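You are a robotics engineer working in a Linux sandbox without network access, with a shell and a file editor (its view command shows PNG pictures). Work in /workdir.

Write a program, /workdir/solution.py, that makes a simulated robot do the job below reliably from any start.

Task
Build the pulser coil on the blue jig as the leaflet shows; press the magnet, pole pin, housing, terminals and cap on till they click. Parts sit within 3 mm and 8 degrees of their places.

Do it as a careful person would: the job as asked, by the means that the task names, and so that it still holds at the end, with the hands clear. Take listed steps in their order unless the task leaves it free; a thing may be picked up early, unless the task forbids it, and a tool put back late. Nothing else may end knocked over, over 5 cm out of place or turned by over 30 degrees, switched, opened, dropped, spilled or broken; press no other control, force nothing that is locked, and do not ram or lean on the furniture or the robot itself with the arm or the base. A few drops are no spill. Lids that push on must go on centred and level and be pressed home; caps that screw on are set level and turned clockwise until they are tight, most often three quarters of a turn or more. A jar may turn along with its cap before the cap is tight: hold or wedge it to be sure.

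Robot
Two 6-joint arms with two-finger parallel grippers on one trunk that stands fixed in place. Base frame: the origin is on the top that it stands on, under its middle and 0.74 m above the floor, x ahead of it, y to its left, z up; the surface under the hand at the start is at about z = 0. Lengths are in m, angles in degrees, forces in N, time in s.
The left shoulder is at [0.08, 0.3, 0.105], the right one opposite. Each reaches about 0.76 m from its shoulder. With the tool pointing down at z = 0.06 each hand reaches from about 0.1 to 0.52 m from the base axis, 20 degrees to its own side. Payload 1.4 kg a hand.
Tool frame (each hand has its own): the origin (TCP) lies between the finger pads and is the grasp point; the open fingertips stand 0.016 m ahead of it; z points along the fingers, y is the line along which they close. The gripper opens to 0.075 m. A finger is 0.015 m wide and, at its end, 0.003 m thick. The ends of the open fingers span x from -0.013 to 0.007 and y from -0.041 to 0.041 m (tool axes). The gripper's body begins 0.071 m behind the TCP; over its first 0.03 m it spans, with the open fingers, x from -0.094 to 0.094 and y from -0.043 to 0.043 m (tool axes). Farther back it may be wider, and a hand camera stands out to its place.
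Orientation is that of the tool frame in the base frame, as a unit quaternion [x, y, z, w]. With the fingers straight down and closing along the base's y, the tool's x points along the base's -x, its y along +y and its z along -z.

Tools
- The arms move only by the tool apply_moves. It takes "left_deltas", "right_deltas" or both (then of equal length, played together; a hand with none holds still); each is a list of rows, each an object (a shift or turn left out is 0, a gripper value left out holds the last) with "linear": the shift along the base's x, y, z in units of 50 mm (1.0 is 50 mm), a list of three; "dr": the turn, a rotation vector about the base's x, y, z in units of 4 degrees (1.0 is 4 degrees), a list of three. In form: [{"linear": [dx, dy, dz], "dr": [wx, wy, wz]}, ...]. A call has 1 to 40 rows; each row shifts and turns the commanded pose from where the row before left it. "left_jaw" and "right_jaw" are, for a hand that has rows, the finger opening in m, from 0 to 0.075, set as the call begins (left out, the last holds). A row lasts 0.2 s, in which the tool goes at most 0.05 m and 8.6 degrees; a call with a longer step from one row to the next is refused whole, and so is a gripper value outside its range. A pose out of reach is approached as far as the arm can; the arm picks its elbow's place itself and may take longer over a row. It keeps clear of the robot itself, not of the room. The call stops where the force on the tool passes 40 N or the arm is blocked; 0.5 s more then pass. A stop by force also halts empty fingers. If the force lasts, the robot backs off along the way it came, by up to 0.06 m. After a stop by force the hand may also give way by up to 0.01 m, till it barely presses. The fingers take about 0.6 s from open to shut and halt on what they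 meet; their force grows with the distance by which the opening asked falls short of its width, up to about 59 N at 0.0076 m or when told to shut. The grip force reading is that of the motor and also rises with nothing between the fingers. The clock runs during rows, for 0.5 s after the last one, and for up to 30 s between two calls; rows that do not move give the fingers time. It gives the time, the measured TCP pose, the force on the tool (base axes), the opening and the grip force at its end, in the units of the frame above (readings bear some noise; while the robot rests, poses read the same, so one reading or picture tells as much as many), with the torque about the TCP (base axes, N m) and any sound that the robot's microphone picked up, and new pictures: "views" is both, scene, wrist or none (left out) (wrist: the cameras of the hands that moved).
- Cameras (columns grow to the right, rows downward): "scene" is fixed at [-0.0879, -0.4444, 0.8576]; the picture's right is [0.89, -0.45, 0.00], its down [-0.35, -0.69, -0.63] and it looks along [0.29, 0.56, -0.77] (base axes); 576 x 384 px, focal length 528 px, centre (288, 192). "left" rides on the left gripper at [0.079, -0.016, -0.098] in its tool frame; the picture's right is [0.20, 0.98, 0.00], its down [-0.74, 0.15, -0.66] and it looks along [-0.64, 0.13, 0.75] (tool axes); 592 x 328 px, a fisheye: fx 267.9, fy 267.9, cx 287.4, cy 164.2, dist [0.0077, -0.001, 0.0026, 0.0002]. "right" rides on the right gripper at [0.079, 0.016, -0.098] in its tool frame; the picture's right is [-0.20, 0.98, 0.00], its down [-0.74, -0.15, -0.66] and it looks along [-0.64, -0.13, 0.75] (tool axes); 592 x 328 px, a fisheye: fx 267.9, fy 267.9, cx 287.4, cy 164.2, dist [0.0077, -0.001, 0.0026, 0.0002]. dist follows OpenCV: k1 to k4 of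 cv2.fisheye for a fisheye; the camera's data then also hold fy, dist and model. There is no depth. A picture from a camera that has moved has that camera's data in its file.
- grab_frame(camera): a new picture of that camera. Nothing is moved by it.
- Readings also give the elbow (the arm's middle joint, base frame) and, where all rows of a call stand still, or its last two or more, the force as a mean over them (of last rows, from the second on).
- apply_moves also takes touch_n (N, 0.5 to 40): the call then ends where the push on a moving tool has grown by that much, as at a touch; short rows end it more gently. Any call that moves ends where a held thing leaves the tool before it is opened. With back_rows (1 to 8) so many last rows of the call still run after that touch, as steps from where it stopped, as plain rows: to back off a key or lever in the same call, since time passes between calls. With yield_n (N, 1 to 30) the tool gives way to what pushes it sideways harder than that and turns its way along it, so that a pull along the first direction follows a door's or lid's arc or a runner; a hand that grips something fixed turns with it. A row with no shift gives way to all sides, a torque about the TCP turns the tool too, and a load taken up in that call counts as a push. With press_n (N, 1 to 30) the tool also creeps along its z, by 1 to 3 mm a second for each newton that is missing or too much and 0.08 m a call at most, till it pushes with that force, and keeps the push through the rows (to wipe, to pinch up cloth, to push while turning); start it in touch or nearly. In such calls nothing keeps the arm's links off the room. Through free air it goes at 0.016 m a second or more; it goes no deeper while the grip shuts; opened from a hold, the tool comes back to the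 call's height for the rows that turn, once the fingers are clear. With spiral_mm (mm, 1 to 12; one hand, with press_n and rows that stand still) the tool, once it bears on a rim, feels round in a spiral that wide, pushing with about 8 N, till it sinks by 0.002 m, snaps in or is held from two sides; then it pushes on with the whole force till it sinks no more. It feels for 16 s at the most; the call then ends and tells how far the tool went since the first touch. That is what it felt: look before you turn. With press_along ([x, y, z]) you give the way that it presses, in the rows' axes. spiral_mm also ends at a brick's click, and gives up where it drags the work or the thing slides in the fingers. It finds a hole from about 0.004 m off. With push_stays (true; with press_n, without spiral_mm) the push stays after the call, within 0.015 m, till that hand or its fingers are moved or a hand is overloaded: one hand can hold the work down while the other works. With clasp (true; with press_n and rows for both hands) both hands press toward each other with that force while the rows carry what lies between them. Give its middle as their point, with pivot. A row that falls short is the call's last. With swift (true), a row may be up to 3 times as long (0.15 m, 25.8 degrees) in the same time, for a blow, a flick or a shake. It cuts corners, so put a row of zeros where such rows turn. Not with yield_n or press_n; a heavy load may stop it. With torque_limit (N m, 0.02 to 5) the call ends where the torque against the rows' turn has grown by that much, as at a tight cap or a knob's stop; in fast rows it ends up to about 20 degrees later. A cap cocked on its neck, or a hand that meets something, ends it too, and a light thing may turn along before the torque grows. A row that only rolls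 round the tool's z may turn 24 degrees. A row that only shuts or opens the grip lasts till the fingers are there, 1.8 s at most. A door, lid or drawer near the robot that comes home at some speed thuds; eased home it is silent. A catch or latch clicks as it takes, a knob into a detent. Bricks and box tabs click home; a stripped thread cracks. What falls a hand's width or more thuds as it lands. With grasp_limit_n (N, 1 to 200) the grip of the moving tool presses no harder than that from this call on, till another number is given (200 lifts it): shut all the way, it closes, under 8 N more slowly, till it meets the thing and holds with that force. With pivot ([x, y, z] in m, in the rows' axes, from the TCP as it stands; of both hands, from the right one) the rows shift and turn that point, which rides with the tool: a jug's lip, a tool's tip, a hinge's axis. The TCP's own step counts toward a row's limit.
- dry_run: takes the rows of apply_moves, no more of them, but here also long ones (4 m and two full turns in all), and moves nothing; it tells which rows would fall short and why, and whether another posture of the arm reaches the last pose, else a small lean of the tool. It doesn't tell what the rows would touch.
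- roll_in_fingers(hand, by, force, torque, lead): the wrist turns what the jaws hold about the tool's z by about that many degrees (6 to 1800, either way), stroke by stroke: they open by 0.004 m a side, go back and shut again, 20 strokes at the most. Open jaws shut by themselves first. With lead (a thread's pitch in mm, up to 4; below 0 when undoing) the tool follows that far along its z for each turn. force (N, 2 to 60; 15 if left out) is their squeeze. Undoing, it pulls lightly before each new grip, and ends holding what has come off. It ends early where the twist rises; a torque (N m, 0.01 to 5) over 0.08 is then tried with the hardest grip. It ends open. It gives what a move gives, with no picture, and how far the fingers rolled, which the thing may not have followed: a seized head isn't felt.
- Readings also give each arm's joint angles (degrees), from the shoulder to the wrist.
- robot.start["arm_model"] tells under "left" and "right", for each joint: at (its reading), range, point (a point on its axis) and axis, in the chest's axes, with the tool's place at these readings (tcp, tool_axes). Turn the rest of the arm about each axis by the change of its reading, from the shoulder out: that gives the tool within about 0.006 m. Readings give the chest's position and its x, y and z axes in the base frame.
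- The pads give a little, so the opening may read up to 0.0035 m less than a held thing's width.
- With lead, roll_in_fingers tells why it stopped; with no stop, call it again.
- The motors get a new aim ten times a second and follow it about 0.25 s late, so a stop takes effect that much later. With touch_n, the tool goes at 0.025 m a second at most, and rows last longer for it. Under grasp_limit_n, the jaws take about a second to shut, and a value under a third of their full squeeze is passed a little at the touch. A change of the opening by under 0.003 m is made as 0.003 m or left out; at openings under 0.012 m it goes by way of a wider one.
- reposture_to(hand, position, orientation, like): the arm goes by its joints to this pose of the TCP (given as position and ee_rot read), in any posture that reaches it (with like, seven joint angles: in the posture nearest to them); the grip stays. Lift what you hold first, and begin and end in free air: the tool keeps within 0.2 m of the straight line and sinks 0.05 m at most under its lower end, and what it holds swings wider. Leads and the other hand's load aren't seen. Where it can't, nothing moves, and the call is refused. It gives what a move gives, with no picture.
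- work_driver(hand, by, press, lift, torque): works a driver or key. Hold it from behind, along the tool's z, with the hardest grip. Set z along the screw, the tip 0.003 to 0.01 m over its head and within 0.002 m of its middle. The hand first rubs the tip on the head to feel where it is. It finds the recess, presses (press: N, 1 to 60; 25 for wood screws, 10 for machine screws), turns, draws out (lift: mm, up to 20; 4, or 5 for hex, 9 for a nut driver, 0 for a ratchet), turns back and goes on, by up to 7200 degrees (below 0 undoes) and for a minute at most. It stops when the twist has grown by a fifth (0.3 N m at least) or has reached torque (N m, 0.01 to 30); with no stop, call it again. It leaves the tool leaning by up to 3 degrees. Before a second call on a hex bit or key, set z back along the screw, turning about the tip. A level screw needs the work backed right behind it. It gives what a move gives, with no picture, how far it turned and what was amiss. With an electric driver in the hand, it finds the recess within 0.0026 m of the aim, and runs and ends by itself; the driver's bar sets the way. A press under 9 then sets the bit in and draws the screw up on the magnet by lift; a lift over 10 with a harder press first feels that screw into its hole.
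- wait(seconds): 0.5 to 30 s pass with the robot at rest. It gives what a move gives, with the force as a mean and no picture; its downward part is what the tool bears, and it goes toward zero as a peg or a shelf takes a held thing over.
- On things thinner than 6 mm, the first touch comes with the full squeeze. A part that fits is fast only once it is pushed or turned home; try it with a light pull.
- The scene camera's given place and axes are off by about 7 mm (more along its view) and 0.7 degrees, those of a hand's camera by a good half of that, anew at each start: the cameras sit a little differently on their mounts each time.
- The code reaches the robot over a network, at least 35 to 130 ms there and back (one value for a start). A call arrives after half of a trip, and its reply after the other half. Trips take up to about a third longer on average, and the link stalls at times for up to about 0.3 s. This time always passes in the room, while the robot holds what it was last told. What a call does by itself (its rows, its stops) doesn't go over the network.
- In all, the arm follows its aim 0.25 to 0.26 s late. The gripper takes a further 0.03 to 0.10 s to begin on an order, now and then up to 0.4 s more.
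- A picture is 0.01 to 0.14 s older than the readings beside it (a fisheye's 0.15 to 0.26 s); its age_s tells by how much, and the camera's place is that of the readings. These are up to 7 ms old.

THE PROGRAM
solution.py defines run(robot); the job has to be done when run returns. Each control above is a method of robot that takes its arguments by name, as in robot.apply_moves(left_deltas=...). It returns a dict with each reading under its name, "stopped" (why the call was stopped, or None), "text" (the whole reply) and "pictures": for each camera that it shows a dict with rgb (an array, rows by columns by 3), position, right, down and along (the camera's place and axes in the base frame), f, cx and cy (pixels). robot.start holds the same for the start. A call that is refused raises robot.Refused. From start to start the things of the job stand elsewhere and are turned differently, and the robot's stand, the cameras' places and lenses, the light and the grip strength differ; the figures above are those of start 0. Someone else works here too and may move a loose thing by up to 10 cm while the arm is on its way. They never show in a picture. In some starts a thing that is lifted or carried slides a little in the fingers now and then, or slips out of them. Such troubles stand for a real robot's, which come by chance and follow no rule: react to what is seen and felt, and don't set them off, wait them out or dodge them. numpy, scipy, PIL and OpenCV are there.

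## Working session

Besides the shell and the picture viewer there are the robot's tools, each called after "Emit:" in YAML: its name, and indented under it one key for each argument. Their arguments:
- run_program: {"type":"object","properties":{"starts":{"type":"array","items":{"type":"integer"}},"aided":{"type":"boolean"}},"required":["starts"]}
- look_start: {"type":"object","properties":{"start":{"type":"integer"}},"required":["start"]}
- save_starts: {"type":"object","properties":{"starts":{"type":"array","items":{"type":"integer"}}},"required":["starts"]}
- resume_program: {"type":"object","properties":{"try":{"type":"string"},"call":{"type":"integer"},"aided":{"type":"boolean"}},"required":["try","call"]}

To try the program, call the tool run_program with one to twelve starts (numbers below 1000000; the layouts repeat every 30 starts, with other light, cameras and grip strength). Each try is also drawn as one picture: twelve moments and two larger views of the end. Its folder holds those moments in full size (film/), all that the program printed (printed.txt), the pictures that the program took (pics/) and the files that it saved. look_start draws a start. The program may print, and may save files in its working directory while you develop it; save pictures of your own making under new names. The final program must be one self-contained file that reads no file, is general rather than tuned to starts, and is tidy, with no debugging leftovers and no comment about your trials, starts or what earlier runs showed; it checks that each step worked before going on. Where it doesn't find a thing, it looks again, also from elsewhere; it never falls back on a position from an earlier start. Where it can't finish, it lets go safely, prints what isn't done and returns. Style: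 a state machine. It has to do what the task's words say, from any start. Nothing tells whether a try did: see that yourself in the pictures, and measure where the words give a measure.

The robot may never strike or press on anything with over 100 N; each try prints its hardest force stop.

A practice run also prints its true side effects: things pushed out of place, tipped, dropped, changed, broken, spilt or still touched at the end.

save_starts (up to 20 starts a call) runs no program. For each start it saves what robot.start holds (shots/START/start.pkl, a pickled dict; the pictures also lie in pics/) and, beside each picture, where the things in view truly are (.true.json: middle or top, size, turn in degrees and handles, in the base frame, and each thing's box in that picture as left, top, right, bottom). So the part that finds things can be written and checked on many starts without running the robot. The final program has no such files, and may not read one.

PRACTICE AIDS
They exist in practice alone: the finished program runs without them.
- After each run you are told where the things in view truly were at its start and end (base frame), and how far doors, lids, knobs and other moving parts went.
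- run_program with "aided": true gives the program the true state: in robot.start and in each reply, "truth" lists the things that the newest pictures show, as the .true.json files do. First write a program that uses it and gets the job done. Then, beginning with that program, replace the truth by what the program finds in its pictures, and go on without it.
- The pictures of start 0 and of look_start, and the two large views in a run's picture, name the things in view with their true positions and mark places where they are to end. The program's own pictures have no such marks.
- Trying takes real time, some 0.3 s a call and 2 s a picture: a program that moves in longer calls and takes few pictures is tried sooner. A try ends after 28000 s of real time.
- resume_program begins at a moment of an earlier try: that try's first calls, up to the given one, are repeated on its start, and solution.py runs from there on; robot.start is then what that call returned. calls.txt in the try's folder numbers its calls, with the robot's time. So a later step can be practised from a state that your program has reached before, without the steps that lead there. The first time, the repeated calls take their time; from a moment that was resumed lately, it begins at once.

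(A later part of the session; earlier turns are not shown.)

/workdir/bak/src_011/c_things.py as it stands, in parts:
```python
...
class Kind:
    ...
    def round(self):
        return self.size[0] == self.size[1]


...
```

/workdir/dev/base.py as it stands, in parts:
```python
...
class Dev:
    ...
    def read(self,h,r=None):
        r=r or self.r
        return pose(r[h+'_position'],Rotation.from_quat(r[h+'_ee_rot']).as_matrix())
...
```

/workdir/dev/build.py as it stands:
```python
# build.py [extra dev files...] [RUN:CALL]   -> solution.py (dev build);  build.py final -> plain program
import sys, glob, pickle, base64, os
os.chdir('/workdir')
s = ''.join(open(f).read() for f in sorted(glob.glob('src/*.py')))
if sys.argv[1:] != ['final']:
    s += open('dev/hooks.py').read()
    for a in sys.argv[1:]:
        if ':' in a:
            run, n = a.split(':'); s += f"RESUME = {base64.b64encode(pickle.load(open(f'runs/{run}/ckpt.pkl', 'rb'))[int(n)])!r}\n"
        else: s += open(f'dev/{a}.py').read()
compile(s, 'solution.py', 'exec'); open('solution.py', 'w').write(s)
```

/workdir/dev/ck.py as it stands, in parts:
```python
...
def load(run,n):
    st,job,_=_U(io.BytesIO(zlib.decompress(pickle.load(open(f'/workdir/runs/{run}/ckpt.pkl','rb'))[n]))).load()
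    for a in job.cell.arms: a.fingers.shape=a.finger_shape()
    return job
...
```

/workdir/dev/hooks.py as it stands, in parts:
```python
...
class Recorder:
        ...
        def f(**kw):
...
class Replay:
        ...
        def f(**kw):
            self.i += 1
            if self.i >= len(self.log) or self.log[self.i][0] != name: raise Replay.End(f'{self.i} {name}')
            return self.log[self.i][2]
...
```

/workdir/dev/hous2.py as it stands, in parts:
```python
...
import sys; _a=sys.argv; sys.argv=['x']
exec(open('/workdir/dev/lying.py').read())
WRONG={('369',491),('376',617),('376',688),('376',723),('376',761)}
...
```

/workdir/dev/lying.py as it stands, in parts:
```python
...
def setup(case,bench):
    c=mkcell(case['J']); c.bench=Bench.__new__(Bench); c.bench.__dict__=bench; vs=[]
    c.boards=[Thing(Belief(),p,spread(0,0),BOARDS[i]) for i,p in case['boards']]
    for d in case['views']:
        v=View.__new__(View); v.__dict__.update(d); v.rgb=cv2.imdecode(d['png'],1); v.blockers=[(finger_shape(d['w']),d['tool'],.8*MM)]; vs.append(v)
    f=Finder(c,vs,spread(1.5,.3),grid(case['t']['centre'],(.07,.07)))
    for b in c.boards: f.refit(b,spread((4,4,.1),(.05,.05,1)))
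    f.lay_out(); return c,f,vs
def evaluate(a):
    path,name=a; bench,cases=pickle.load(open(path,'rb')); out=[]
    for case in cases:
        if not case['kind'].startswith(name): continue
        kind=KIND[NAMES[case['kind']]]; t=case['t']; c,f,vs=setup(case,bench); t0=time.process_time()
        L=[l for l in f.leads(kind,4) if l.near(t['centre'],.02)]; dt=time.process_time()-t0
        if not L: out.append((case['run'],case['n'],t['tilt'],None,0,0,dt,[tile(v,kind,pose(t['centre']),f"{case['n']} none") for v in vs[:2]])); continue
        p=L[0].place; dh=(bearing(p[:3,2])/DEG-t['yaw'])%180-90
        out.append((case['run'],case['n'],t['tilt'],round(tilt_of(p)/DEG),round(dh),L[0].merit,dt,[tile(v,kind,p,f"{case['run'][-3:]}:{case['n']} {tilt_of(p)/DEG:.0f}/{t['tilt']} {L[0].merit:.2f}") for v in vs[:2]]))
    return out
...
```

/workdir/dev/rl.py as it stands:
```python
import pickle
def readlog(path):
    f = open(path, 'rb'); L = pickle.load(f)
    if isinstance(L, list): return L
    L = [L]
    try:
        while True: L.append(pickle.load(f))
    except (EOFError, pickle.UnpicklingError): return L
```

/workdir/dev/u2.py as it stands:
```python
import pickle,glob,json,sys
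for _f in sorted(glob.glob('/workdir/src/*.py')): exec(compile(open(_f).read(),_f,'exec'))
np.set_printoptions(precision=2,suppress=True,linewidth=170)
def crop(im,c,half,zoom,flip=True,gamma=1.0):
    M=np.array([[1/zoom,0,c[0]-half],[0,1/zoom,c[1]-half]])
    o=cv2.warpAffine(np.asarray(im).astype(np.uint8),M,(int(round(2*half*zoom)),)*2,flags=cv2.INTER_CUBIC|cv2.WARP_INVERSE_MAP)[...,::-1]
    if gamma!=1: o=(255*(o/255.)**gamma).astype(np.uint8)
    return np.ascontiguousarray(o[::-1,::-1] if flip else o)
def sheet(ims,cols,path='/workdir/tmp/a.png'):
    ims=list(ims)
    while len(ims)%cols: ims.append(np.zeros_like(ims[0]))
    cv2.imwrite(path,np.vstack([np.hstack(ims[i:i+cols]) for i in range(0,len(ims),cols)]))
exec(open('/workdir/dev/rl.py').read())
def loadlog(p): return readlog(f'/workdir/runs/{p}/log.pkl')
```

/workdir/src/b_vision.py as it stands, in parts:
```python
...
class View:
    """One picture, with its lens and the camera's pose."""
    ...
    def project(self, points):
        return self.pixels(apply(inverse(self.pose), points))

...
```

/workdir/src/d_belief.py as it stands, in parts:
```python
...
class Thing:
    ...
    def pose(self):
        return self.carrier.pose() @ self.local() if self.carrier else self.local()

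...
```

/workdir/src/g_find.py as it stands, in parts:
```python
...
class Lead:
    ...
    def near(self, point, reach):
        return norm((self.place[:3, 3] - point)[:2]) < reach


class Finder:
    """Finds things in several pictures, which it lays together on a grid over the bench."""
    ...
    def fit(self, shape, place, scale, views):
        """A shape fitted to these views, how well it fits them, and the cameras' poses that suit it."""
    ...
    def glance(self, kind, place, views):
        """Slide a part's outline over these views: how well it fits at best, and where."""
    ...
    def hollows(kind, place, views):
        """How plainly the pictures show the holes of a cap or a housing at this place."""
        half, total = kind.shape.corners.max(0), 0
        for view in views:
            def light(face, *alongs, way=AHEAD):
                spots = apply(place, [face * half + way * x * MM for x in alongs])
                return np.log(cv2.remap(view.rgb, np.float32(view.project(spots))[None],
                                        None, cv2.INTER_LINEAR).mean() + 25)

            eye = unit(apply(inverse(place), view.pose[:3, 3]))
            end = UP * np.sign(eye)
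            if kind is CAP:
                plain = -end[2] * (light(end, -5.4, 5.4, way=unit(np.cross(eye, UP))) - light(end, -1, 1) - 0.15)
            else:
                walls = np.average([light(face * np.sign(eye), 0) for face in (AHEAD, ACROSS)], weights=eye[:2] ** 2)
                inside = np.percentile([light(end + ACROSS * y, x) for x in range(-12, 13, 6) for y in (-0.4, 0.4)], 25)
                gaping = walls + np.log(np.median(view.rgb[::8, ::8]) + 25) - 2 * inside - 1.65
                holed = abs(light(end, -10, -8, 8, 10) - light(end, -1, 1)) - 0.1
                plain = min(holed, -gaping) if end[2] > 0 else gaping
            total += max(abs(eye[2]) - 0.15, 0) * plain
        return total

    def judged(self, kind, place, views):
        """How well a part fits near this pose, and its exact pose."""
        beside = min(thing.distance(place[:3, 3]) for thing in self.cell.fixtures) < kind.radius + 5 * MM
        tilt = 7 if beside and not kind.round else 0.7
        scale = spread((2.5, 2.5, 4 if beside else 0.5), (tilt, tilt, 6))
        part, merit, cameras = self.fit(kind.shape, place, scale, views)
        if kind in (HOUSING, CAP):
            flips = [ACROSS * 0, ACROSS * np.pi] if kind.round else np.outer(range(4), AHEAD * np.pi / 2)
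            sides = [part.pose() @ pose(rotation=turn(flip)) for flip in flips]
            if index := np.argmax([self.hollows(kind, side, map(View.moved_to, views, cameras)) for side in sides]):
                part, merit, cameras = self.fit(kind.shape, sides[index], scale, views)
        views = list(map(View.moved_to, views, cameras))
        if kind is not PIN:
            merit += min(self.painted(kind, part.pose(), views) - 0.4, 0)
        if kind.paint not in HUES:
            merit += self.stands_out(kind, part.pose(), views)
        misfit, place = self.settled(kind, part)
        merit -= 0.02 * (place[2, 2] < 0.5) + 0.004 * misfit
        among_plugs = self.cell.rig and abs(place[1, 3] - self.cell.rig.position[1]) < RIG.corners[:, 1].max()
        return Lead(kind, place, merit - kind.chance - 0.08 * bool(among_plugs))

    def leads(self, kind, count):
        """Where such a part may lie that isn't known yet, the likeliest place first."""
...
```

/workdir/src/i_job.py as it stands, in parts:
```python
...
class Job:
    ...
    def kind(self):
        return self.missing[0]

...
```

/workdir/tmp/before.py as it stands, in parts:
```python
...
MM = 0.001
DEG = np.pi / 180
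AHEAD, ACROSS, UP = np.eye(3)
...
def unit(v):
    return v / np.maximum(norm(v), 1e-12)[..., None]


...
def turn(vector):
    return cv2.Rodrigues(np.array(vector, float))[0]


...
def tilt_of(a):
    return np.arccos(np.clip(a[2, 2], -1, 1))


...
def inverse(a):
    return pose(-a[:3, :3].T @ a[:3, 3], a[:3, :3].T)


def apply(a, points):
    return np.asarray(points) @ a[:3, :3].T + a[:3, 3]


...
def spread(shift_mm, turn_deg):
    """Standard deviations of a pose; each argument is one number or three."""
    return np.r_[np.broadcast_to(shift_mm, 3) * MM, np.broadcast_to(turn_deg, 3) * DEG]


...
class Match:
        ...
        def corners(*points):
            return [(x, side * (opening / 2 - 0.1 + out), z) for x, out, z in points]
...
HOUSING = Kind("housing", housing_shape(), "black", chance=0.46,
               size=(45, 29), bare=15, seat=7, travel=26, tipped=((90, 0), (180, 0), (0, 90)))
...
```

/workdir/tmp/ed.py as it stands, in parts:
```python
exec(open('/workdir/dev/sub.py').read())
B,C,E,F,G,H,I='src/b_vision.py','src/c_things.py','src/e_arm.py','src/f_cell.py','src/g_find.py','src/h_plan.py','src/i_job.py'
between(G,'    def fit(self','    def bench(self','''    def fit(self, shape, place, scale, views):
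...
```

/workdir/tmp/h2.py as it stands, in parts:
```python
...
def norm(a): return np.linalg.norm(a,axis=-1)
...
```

```bash
cd /workdir; dev/q 040_start396 92 134 | cut -c1-170 | head -20; dev/q 040_start399 207 242 | cut -c1-170| head -20;  dev/q 040_start406 407 448 | cut -c1-170| head -20; dev/q 040_start402 93 230 | cut -c1-170| grep -i "hous" | head -20; time python3 dev/lying.py collect '040_start*'
```

```text
[92] housing ok 0.57 at [3.4 -0.9 74.6] t1.4 true [3 1 75] 0
[92] @@ carried housing true t0 setbacks 0
[95] !!! setback dropped
[95] == RECOVER housing
[98] == INSPECT housing
[104] lead cap 0.39 [-98 -15 6] t0
[104] lead housing 0.15 [-63 1 15] t88 h108
[104] == INSPECT housing
[112] lead cap 0.46 [-99 -15 6] t0
[112] lead housing 0.18 [-65 2 15] t0
[112] lead pole pin -0.12 [-13 65 8] t100 h-86
[112] == GRASP housing
[116] plan right at [269.6 17.5 15.2] t0 lean 0 heading 17 39 cost 1.12 risk 0.02 seat heading -269
[119] housing ok 0.44 at [-64.4 -0.4 14.9] t1.6 true [-63 2 15] 90
[125] housing ok 0.43 at [-64.2 -0.3 14.8] t1.6 true [-63 2 15] 90
[131] grip 29.70 42.1 
[131] == CARRY housing
[134] housing ok 0.43 at [2.5 -1.3 75.4] t1.2 true [3 -1 78] 91
[134] housing ok 0.43 at [2.5 -1.1 75.3] t1.2 true [3 -1 78] 91
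[134] @@ carried housing true t91 setbacks 1
[207] housing ok 0.63 at [2.5 1.8 78.5] t0.5 true [3 1 79] 1
[207] housing ok 0.61 at [2.4 2 79] t0.6 true [3 1 79] 1
[207] @@ carried housing true t1 setbacks 1
[210] !!! setback dropped
[210] == RECOVER housing
[213] == INSPECT housing
[219] lead housing 0.13 [-74 31 15] t0
[219] == GRASP housing
[223] plan right at [267.8 41.9 15.2] t0 lean 0 heading 60 39 cost 0.98 risk 0.01 seat heading 90
[226] housing ok 0.50 at [-73.7 30.3 14.8] t1.2 true [-71 29 15] 90
[232] housing ok 0.42 at [-73.6 30.4 14.7] t1.7 true [-71 29 15] 90
[239] grip 29.60 43.2 
[239] == CARRY housing
[242] housing ok 0.37 at [-0.1 0.9 74.9] t1.7 true [0 1 76] 92
[242] housing ok 0.37 at [-0.1 1 74.7] t1.7 true [0 1 76] 92
[242] @@ carried housing true t92 setbacks 1
[407] housing ok 0.68 at [0.6 5.9 76.9] t0.6 true [0 7 77] 0
[407] housing ok 0.68 at [0.6 5.8 77] t0.6 true [0 7 77] 0
[407] @@ carried housing true t0 setbacks 3
[410] !!! setback dropped
[410] == RECOVER housing
[413] == INSPECT housing
[419] lead housing 0.15 [-56 9 22] t96 h108
[419] lead pole pin -0.11 [-11 -65 8] t100 h-90
[419] == INSPECT housing
[427] lead terminal 0.22 [-33 61 5] t90 h-99
[427] lead housing 0.11 [-56 9 23] t21
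[427] == GRASP housing
[429] plan left at [233.8 15.3 23.1] t21 lean 0 heading -69 55 cost 1.08 risk 0.01 seat heading -1
[432] housing ok 0.47 at [-56.6 10.1 22.8] t20.7 true [-55 9 23] 97
[438] housing ok 0.48 at [-56.5 10 22.7] t20.6 true [-55 9 23] 97
[445] grip 44.20 44.3 
[445] == CARRY housing
[448] housing ok 0.53 at [0.5 0.1 75.3] t2.5 true [2 -1 76] 93
[448] housing ok 0.56 at [-1.2 0.3 77.7] t5.9 true [2 -1 76] 93
[448] @@ carried housing true t93 setbacks 1
[93] housing ok 0.51 at [3.8 -3.1 73.6] t0.8 true [3 -1 73] 1
[93] housing ok 0.51 at [3.8 -3.2 73.7] t0.8 true [3 -1 73] 1
[93] @@ carried housing true t1 setbacks 0
[96] == RECOVER housing
[99] == INSPECT housing
[107] lead housing -0.09 [-117 -36 15] t180 h-37
[107] == INSPECT housing
[113] == INSPECT housing
[113] == RECOVER housing
[113] == SURVEY housing
[157] == INSPECT housing
[168] == INSPECT housing
[168] == RECOVER housing
[168] == SURVEY housing
[213] == INSPECT housing
[224] == INSPECT housing
[224] == RECOVER housing
[224] == SURVEY housing
[17, 15, 13, 9, 17, 17, 17, 16]
real	0m26.652s
user	0m49.431s
sys	0m2.027s
```

```bash
cd /workdir && cat > dev/hous3.py <<'E'
import sys; _a=sys.argv; sys.argv=['x']
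exec(open('/workdir/dev/lying.py').read())
W={'396':range(98,113),'399':range(213,220),'406':range(413,428),'402':range(99,230)}
def ev(a):
    path,i=a; bench,cases=pickle.load(open(path,'rb')); case=cases[i]; t=case['t']; c,f,vs=setup(case,bench); J=[]
    j=f.judged
    def jj(k,p,v):
        l=j(k,p,v); J.append(f'{tilt_of(p)/DEG:.0f}->{tilt_of(l.place)/DEG:.0f}:{l.merit:.2f}'); return l
    f.judged=jj
    L=[l for l in f.leads(HOUSING,4) if l.near(t['centre'],.025)]; p=L[0].place if L else pose(t['centre'])
    part,m,cams=f.fit(HOUSING.shape,p,spread((2.5,2.5,.5),(.7,.7,6)),vs); vs=list(map(View.moved_to,vs,cams)); p=part.pose()
    hs=[[Finder.hollows(HOUSING,p@pose(rotation=turn(AHEAD*k*np.pi/2)),[v]) for v in vs] for k in range(4)]
    txt=f"{case['run'][-3:]}:{case['n']} t{t['tilt']} est t{tilt_of(p)/DEG:.0f} H {np.round(hs,2).tolist()} {J[:8]}"
    def raw(v):
        c=v.project(p[:3,3]); h=max(24,HOUSING.radius*1.3*268/norm(p[:3,3]-v.pose[:3,3])); im=np.ascontiguousarray(crop(v.rgb,c,h,80/h,flip=False,gamma=.6)[::-1,::-1]); cv2.putText(im,f"{case['run'][-3:]}:{case['n']}",(2,11),0,.4,(255,255,0)); return im
    return txt,[raw(v) for v in vs[:2]]
A=[(p,i) for p in sorted(glob.glob('/workdir/tmp/cases/040*.pkl')) for i,c in enumerate(pickle.load(open(p,'rb'))[1]) if c['kind']=='housing' and c['n'] in W.get(c['run'][-3:],())]
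with Pool(2) as P: R=P.map(ev,A,1)
for t,_ in R: print(t)
sheet(sum((i for _,i in R),[]),8)
E
export OMP_NUM_THREADS=1 OPENBLAS_NUM_THREADS=1; time python3 dev/hous3.py
```

```text
396:109 t90 est t91 H [[0.07, -0.09], [-0.02, 0.05], [-0.11, 0.09], [-0.76, -0.87]] ['90->0:0.18', '90->0:0.18', '90->0:-0.15', '0->91:0.33']
399:216 t90 est t2 H [[-0.05, 0.11], [0.09, -0.22], [-0.96, -0.45], [-0.09, -0.0]] ['90->0:0.12', '90->0:0.12', '0->0:0.13', '0->0:0.13']
402:110 t159 est t180 H [[0.16, 0.32], [-0.04, -0.01], [-0.16, -0.32], [-0.4, -0.12]] ['180->180:-0.20', '180->180:-0.19', '180->180:-0.20', '0->180:-0.17', '90->180:-0.26', '180->180:-0.28', '180->180:-0.20', '0->0:-0.25']
402:162 t159 est t179 H [[0.24, 0.09, 0.35], [-0.04, -0.03, -0.0], [-0.24, -0.09, -0.35], [-0.56, -0.34, -0.48]] ['180->180:-0.18', '180->180:-0.20', '180->180:-0.17', '0->180:-0.16', '180->180:-0.18', '180->88:-0.19', '180->180:-0.27', '0->180:-0.23']
402:218 t159 est t178 H [[0.22, 0.24, 0.28], [-0.04, -0.01, -0.04], [-0.22, -0.24, -0.28], [-0.43, -0.12, -0.54]] ['180->180:-0.19', '180->180:-0.21', '180->180:-0.22', '0->180:-0.25', '180->180:-0.25', '90->90:-0.25', '180->180:-0.26', '0->180:-0.28']
406:416 t97 est t96 H [[-0.05, 0.55], [-0.01, -0.03], [-0.0, -0.55], [-0.6, -0.94]] ['14->96:0.15', '14->96:0.15', '180->79:-0.13', '0->85:-0.15']
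406:424 t97 est t21 H [[0.31, 0.05], [0.09, -0.11], [-1.05, -0.49], [-0.09, 0.05]] ['90->91:-0.22', '90->90:-0.20', '0->90:-0.20', '14->70:-0.17', '14->21:0.11', '14->21:-0.03', '90->29:-0.10', '0->17:-0.15']
real	1m25.367s
user	1m58.972s
sys	0m0.349s
```

View /workdir/tmp/a.png

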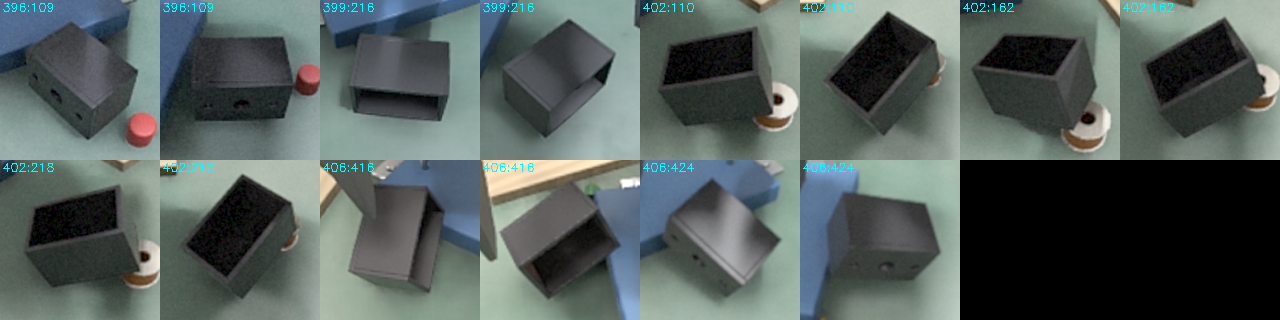

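```bash
cd /workdir && cat > dev/hous4.py <<'E'
# fits all 4 flips for housing cases of 040 (+ old labelled): tmp/hous4.pkl
import sys; _a=sys.argv; sys.argv=['x']
exec(open('/workdir/dev/lying.py').read())
SC=spread((2.5,2.5,.5),(.7,.7,6))
def flips(f,p,vs):
    part,m,cams=f.fit(HOUSING.shape,p,SC,vs); p=part.pose()
    ms=[m]+[f.fit(HOUSING.shape,p@pose(rotation=turn(AHEAD*k*np.pi/2)),SC,vs)[1] for k in (1,2,3)]
    return p,[{k:getattr(v,k) for k in ('focal','centre','fisheye','pose','rgb')} for v in map(View.moved_to,vs,cams)],ms
OLD={n:p for n,p,_ in pickle.load(open('/workdir/tmp/hous.pkl','rb'))}
def ev(a):
    path,i=a; bench,cases=pickle.load(open(path,'rb')); case=cases[i]; t=case['t']; case['boards']=[]; case['views']=case['views'][:2]; c,f,vs=setup(case,bench); name=f"{case['run'][-3:]}:{case['n']}"
    if name in OLD: return (name,True,*flips(f,OLD[name],vs))
    if min(abs(t['tilt']-x) for x in (0,90,180))>2: return None
    onend=t['foot_top_z'][1]-t['foot_top_z'][0]>.04
    R=turn(UP*t['yaw']*DEG)@turn((ACROSS if onend else AHEAD)*t['tilt']*DEG)
    p=f.glance(HOUSING,pose(t['centre'],R),vs)[1]
    return (name,round(t['tilt']/90)!=1,*flips(f,p,vs))
A=[(p,i) for p in sorted(glob.glob('/workdir/tmp/cases/*.pkl')) for i,c in enumerate(pickle.load(open(p,'rb'))[1]) if c['kind']=='housing' and (c['t']['tilt']>45 or c['n']%3==0)]
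print(len(A))
with Pool(2) as P: R=[r for r in P.map(ev,A,1) if r]
print(len(R)); pickle.dump(R,open('/workdir/tmp/hous4.pkl','wb'))
E
export OMP_NUM_THREADS=1 OPENBLAS_NUM_THREADS=1; time python3 dev/hous4.py
cat > tmp/h5.py <<'E'
exec(open('/workdir/dev/u2.py').read())
R=pickle.load(open('/workdir/tmp/hous4.pkl','rb'))
def V(d): v=View.__new__(View); v.__dict__.update(d); return v
D=[(name,known,round(tilt_of(p0)/DEG/90),np.array(ms),np.array([Finder.hollows(HOUSING,p0@pose(rotation=turn(AHEAD*k*np.pi/2)),map(V,ds)) for k in range(4)])) for name,known,p0,ds,ms in R]
for a,b in ((0,1),(1,0),(1,.1),(1,.2),(1,.3),(1,.5),(1,1)):
    o={0:[],1:[],2:[]}
    for name,known,q,ms,H in D:
        S=a*ms+b*H
        o[q].append((round(float(S[0]-max(S[1:]) if known else max(S[::2])-max(S[1::2])),2),name))
    print(a,b,*[f'q{q}/{len(o[q])}: '+' '.join(f'{m}({n})' for m,n in sorted(o[q])[:(2,6,1)[q]]) for q in o])
E
python3 tmp/h5.py
```

```text
122
108
0 1 q0/32: 0.75(409:207) 0.77(257:360) q1/61: -0.13(413:386) -0.12(399:216) -0.03(391:538) -0.02(396:109) -0.01(413:380) 0.01(399:497) q2/15: 0.17(391:248)
1 0 q0/32: 0.1(343:330) 0.11(369:288) q1/61: -0.07(245:700) -0.06(376:831) -0.04(369:527) -0.03(413:380) -0.02(369:491) -0.01(245:671) q2/15: -0.13(391:182)
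1 0.1 q0/32: 0.19(343:330) 0.19(369:288) q1/61: -0.03(413:380) -0.02(413:386) -0.01(376:831) 0.01(245:700) 0.02(369:491) 0.03(245:671) q2/15: -0.08(391:182)
1 0.2 q0/32: 0.27(369:288) 0.28(343:330) q1/61: -0.03(413:380) -0.03(413:386) 0.04(391:100) 0.05(340:1156) 0.05(369:491) 0.05(376:831) q2/15: -0.04(391:248)
1 0.3 q0/32: 0.35(369:288) 0.37(343:330) q1/61: -0.05(413:386) -0.03(413:380) 0.02(391:100) 0.06(399:216) 0.07(254:298) 0.07(391:214) q2/15: -0.03(391:248)
1 0.5 q0/32: 0.51(369:288) 0.54(257:360) q1/61: -0.07(413:386) -0.04(413:380) 0.01(399:216) 0.07(391:100) 0.08(391:214) 0.1(254:298) q2/15: 0.01(391:248)
1 1 q0/32: 0.91(369:288) 0.92(257:360) q1/61: -0.14(413:386) -0.05(399:216) -0.05(413:380) 0.12(391:214) 0.14(376:578) 0.15(391:538) q2/15: 0.09(391:248)
real	1m36.881s
user	2m38.806s
sys	0m3.247s
```

```bash
cd /workdir && cat > tmp/h6.py <<'E'
exec(open('/workdir/dev/u2.py').read())
R=pickle.load(open('/workdir/tmp/hous4.pkl','rb')); half=HOUSING.shape.corners.max(0)
def V(d): v=View.__new__(View); v.__dict__.update(d); return v
def feats(place,view):
    def light(face, *alongs, way=AHEAD):
        spots = apply(place, [face * half + way * x * MM for x in alongs])
        return np.log(cv2.remap(view.rgb, np.float32(view.project(spots))[None], None, cv2.INTER_LINEAR).mean() + 25)
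    eye = unit(apply(inverse(place), view.pose[:3, 3])); end = UP * np.sign(eye)
    walls = np.average([light(face * np.sign(eye), 0) for face in (AHEAD, ACROSS)], weights=eye[:2] ** 2)
    L=[light(end + ACROSS * y, x) for x in range(-12, 13, 6) for y in (-0.4, 0.4)]
    L2=[light(end + ACROSS * y, x) for x in range(-12, 13, 6) for y in (-0.6, 0.6)]
    bg=np.log(np.median(view.rgb[::8, ::8]) + 25)
    return dict(w=max(abs(eye[2]) - 0.15, 0),top=end[2]>0,up=place[2,2]>.5,g=walls+bg-2*np.percentile(L,25),g2=walls+bg-2*np.percentile(L2,25),old=walls-light(end,-12,-6,6,12)-.25,
      h=light(end, -10, -8, 8, 10) - light(end, -1, 1), hs=light(end, -7, -6, 6, 7) - light(end, -1, 1))
D=[(name,known,round(tilt_of(p0)/DEG/90),np.array(ms),[[feats(p0@pose(rotation=turn(AHEAD*k*np.pi/2)),V(d)) for d in ds] for k in range(4)]) for name,known,p0,ds,ms in R]
def show(label,fn,a=0,b=1):
    o={0:[],1:[],2:[]}
    for name,known,q,ms,F in D:
        S=a*ms+b*np.array([sum(f['w']*fn(f) for f in fs) for fs in F])
        o[q].append((round(float(S[0]-max(S[1:]) if known else max(S[::2])-max(S[1::2])),2),name))
    print(label,a,b,*[f'q{q}: '+' '.join(f'{m}({n})' for m,n in sorted(o[q])[:(1,6,1)[q]]) for q in o])
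show('old',lambda f:f['h']-.1 if f['top'] else f['old'])
for g,c in (('g',1.65),('g2',1.65),('g2',1.55)):
  for h in ('h','hs'):
    fn=lambda f:min((f[h] if f['up'] else abs(f[h]))-.1,c-f[g]) if f['top'] else f[g]-c
    show(f'{g}{c}{h}',fn)
    fn=lambda f:min((f[h]-.2 if f['up'] else abs(f[h])),c-f[g]) if f['top'] else f[g]-c
    show(f'{g}{c}{h} B',fn)
E
python3 tmp/h6.py
```

```text
old 0 1 q0: 0.78(242:261) q1: -0.3(376:688) -0.27(376:617) -0.24(413:386) -0.13(416:510) -0.12(399:216) -0.1(369:491) q2: -0.1(409:101)
g1.65h 0 1 q0: 0.75(409:207) q1: -0.13(413:386) -0.12(399:216) -0.03(391:538) -0.01(413:380) 0.02(409:449) 0.03(396:466) q2: 0.17(391:248)
g1.65h B 0 1 q0: 0.55(409:207) q1: -0.08(413:386) -0.02(413:380) -0.01(409:139) 0.0(376:578) 0.0(409:347) -0.0(409:449) q2: 0.14(391:248)
g1.65hs 0 1 q0: 0.77(257:360) q1: -0.13(413:386) -0.07(399:216) -0.02(391:538) 0.0(409:347) -0.0(413:380) 0.02(409:449) q2: 0.17(391:248)
g1.65hs B 0 1 q0: 0.58(413:564) q1: -0.08(413:386) -0.02(409:139) -0.02(409:347) -0.01(413:380) 0.0(376:578) -0.0(409:449) q2: 0.14(391:248)
g21.65h 0 1 q0: 0.75(409:207) q1: -0.14(413:386) -0.03(391:538) -0.02(399:216) -0.01(413:380) 0.02(409:449) 0.03(396:466) q2: 0.16(391:248)
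g21.65h B 0 1 q0: 0.55(409:207) q1: -0.08(413:386) -0.03(413:380) -0.01(409:139) 0.0(409:347) -0.0(409:449) 0.0(416:510) q2: 0.14(376:547)
g21.65hs 0 1 q0: 0.75(413:564) q1: -0.14(413:386) -0.02(391:538) -0.01(413:380) 0.0(409:347) 0.02(409:449) 0.04(399:216) q2: 0.16(391:248)
g21.65hs B 0 1 q0: 0.58(413:564) q1: -0.08(413:386) -0.03(413:380) -0.02(409:139) -0.02(409:347) -0.0(409:449) -0.0(416:510) q2: 0.14(376:547)
g21.55h 0 1 q0: 0.69(413:564) q1: -0.18(413:386) -0.03(391:538) 0.02(409:449) 0.03(376:578) 0.03(396:466) 0.03(399:216) q2: 0.29(391:248)
g21.55h B 0 1 q0: 0.55(409:207) q1: -0.12(413:386) -0.01(376:578) -0.01(409:139) -0.0(376:723) 0.0(409:347) -0.0(409:449) q2: 0.26(391:248)
g21.55hs 0 1 q0: 0.69(413:564) q1: -0.18(413:386) -0.02(391:538) 0.0(409:347) 0.02(409:449) 0.03(369:450) 0.03(376:578) q2: 0.29(391:248)
g21.55hs B 0 1 q0: 0.54(413:564) q1: -0.12(413:386) -0.02(409:139) -0.02(409:347) -0.01(376:578) -0.01(376:723) -0.0(409:449) q2: 0.26(376:547)
```

```bash
cd /workdir && sed -i '/^show(.old/,$d' tmp/h6.py && cat >> tmp/h6.py <<'E'
for u,v in ((.3,.1),(.3,.05),(.4,.05)):
    fn=lambda f:min((f['hs']-u if f['up'] else abs(f['hs'])-v),1.65-f['g2']) if f['top'] else f['g2']-1.65
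    for a,b in ((0,1),(1,.5),(1,1)): show(f'{u} {v}',fn,a,b)
I=[]
for (name,known,q,ms,F),r in zip(D,R):
    if name in('413:386','413:380','391:538','409:347'):
        print(name,ms.round(2),[[round(float(f['w']*fn(f)),2) for f in fs] for fs in F])
        for v in map(V,r[3]): p=r[2]; I.append(np.ascontiguousarray(crop(v.rgb,v.project(p[:3,3]),60,80/60,flip=False,gamma=.6)[::-1,::-1]))
sheet(I,8)
E
python3 tmp/h6.py
```

```text
0.3 0.1 0 1 q0: 0.52(257:360) q1: -0.14(413:386) -0.02(391:538) -0.01(413:380) 0.0(409:347) 0.02(409:449) 0.04(409:139) q2: 0.16(391:248)
0.3 0.1 1 0.5 q0: 0.4(369:288) q1: -0.07(413:386) -0.04(413:380) 0.11(254:298) 0.12(369:415) 0.12(376:505) 0.13(340:1156) q2: 0.0(391:248)
0.3 0.1 1 1 q0: 0.67(257:360) q1: -0.14(413:386) -0.05(413:380) 0.16(391:538) 0.17(369:415) 0.17(409:449) 0.18(376:505) q2: 0.08(391:248)
0.3 0.05 0 1 q0: 0.5(257:360) q1: -0.11(413:386) -0.02(413:380) -0.01(409:347) 0.0(391:538) 0.01(409:139) 0.01(409:449) q2: 0.15(391:248)
0.3 0.05 1 0.5 q0: 0.39(369:288) q1: -0.06(413:386) -0.03(413:380) 0.11(254:298) 0.12(376:505) 0.13(340:1156) 0.13(369:415) q2: -0.0(391:248)
0.3 0.05 1 1 q0: 0.65(257:360) q1: -0.11(413:386) -0.03(413:380) 0.16(409:449) 0.18(369:415) 0.18(391:538) 0.18(409:347) q2: 0.07(391:248)
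0.4 0.05 0 1 q0: 0.37(257:360) q1: -0.11(413:386) -0.02(413:380) -0.01(409:347) 0.0(391:538) 0.01(409:139) 0.01(409:449) q2: 0.15(391:248)
0.4 0.05 1 0.5 q0: 0.33(369:288) q1: -0.06(413:386) -0.03(413:380) 0.11(254:298) 0.12(376:505) 0.13(340:1156) 0.13(369:415) q2: -0.0(391:248)
0.4 0.05 1 1 q0: 0.52(257:360) q1: -0.11(413:386) -0.03(413:380) 0.16(409:449) 0.18(369:415) 0.18(391:538) 0.18(409:347) q2: 0.07(391:248)
391:538 [0.74 0.57 0.57 0.54] [[-0.01, 0.0], [-0.01, -0.0], [-0.19, -0.26], [-0.25, -0.0]]Traceback (most recent call last):
  File "/workdir/tmp/h6.py", line 28, in <module>
    print(name,ms.round(2),[[round(float(f['w']*fn(f)),2) for f in fs] for fs in F])
                                                ~~^^^
  File "/workdir/tmp/h6.py", line 23, in <lambda>
    fn=lambda f:min((f['hs']-u if f['up'] else abs(f['hs'])-v),1.65-f['g2']) if f['top'] else f['g2']-1.65
                                               ~~~~~~~~~~~~^~
TypeError: unsupported operand type(s) for -: 'float' and 'View'
```

```bash
cd /workdir && python3 - <<'E'
def sub(p,a,b):
    s=open(p).read(); assert s.count(a)==1,(a,s.count(a)); open(p,'w').write(s.replace(a,b))
p='src/g_find.py'
sub(p,"for y in (-0.4, 0.4)], 25)","for y in (-0.6, 0.6)], 25)")
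sub(p,"""                holed = abs(light(end, -10, -8, 8, 10) - light(end, -1, 1)) - 0.1
""","""                darker = light(end, -7, -6, 6, 7) - light(end, -1, 1)
                holed = darker - 0.3 if place[2, 2] > 0.5 else abs(darker) - 0.1  # light may shine through a lying one
""")
sub(p,"""            if index := np.argmax([self.hollows(kind, side, map(View.moved_to, views, cameras)) for side in sides]):
                part, merit, cameras = self.fit(kind.shape, sides[index], scale, views)
""","""            holes = np.array([self.hollows(kind, side, map(View.moved_to, views, cameras)) for side in sides])
            fits = {index: self.fit(kind.shape, sides[index], scale, views) if index else (part, merit, cameras)
                    for index in np.flatnonzero(holes >= holes.max() - 0.12 * (kind is HOUSING))}
            part, merit, cameras = fits[max(fits, key=lambda index: holes[index] + fits[index][1])]
""")
E
awk 'length>120' src/*.py; export OMP_NUM_THREADS=1 OPENBLAS_NUM_THREADS=1; time timeout 570 python3 dev/lying.py hou '03[234]*' '040_start39[69]' 040_start413 | cut -c1-1500
```

```text
art396 185 90/90 dh-88 0.25; art413 380 90/90 dh54 0.22; art413 386 90/90 dh54 0.24; art413 421 90/90 dh88 0.31; 
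 [((0, 0, False), 52), ((1, 1, False), 19), ((1, 1, True), 4), ((2, 2, False), 3)] time 8.46
real	6m51.630s
user	11m18.760s
sys	0m1.025s
```

```bash
cd /workdir && python3 dev/build.py aid && timeout 500 python3 dev/fake.py 011_start33 2>&1 | tail -2; python3 dev/build.py final && cp solution.py bak/final_041.py && cp -r src bak/src_041; wc -l solution.py; awk 'length>120' solution.py; grep -n "dbg\|truth\|open(\|pickle\|imwrite\|print(" solution.py; python3 -m pyflakes solution.py 2>&1 | head; sed -n 1,40p solution.py
```

```text
The coil is built.
2184 solution.py
1724:                print(f"{self.kind.name}: {setback}")
2179:        print("Not done: " + ", ".join(kind.name for kind in self.missing) if self.missing else "The coil is built.")
python3.13: No module named pyflakes
"""Build the pulser coil on the blue jig.

The leaflet's order is: bracket, magnet, pole pin, bobbin, housing, two terminals, cap.
Every thing is known by its shape. The edges of these shapes are fitted to the pictures, and
one Kalman filter turns the fits into the true places of the hands, the jig and the parts.
A state machine (class Job, at the end) takes each part from the bench to its seat.
"""
from contextlib import suppress
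from copy import copy
from dataclasses import dataclass, replace
from enum import Enum, auto
from functools import cached_property, lru_cache
from itertools import islice, product

import cv2
import numpy as np
from scipy.linalg import block_diag
from scipy.spatial import ConvexHull
from scipy.spatial.transform import Rotation

MM = 0.001
DEG = np.pi / 180
AHEAD, ACROSS, UP = np.eye(3)


# ------------------------------------------------------------------------------- geometry

def unit(v):
    return v / np.maximum(norm(v), 1e-12)[..., None]


def norm(v):
    return np.sqrt(np.einsum("...i,...i", v, v))


def first(pair):
    return pair[0]


def turn(vector):
```

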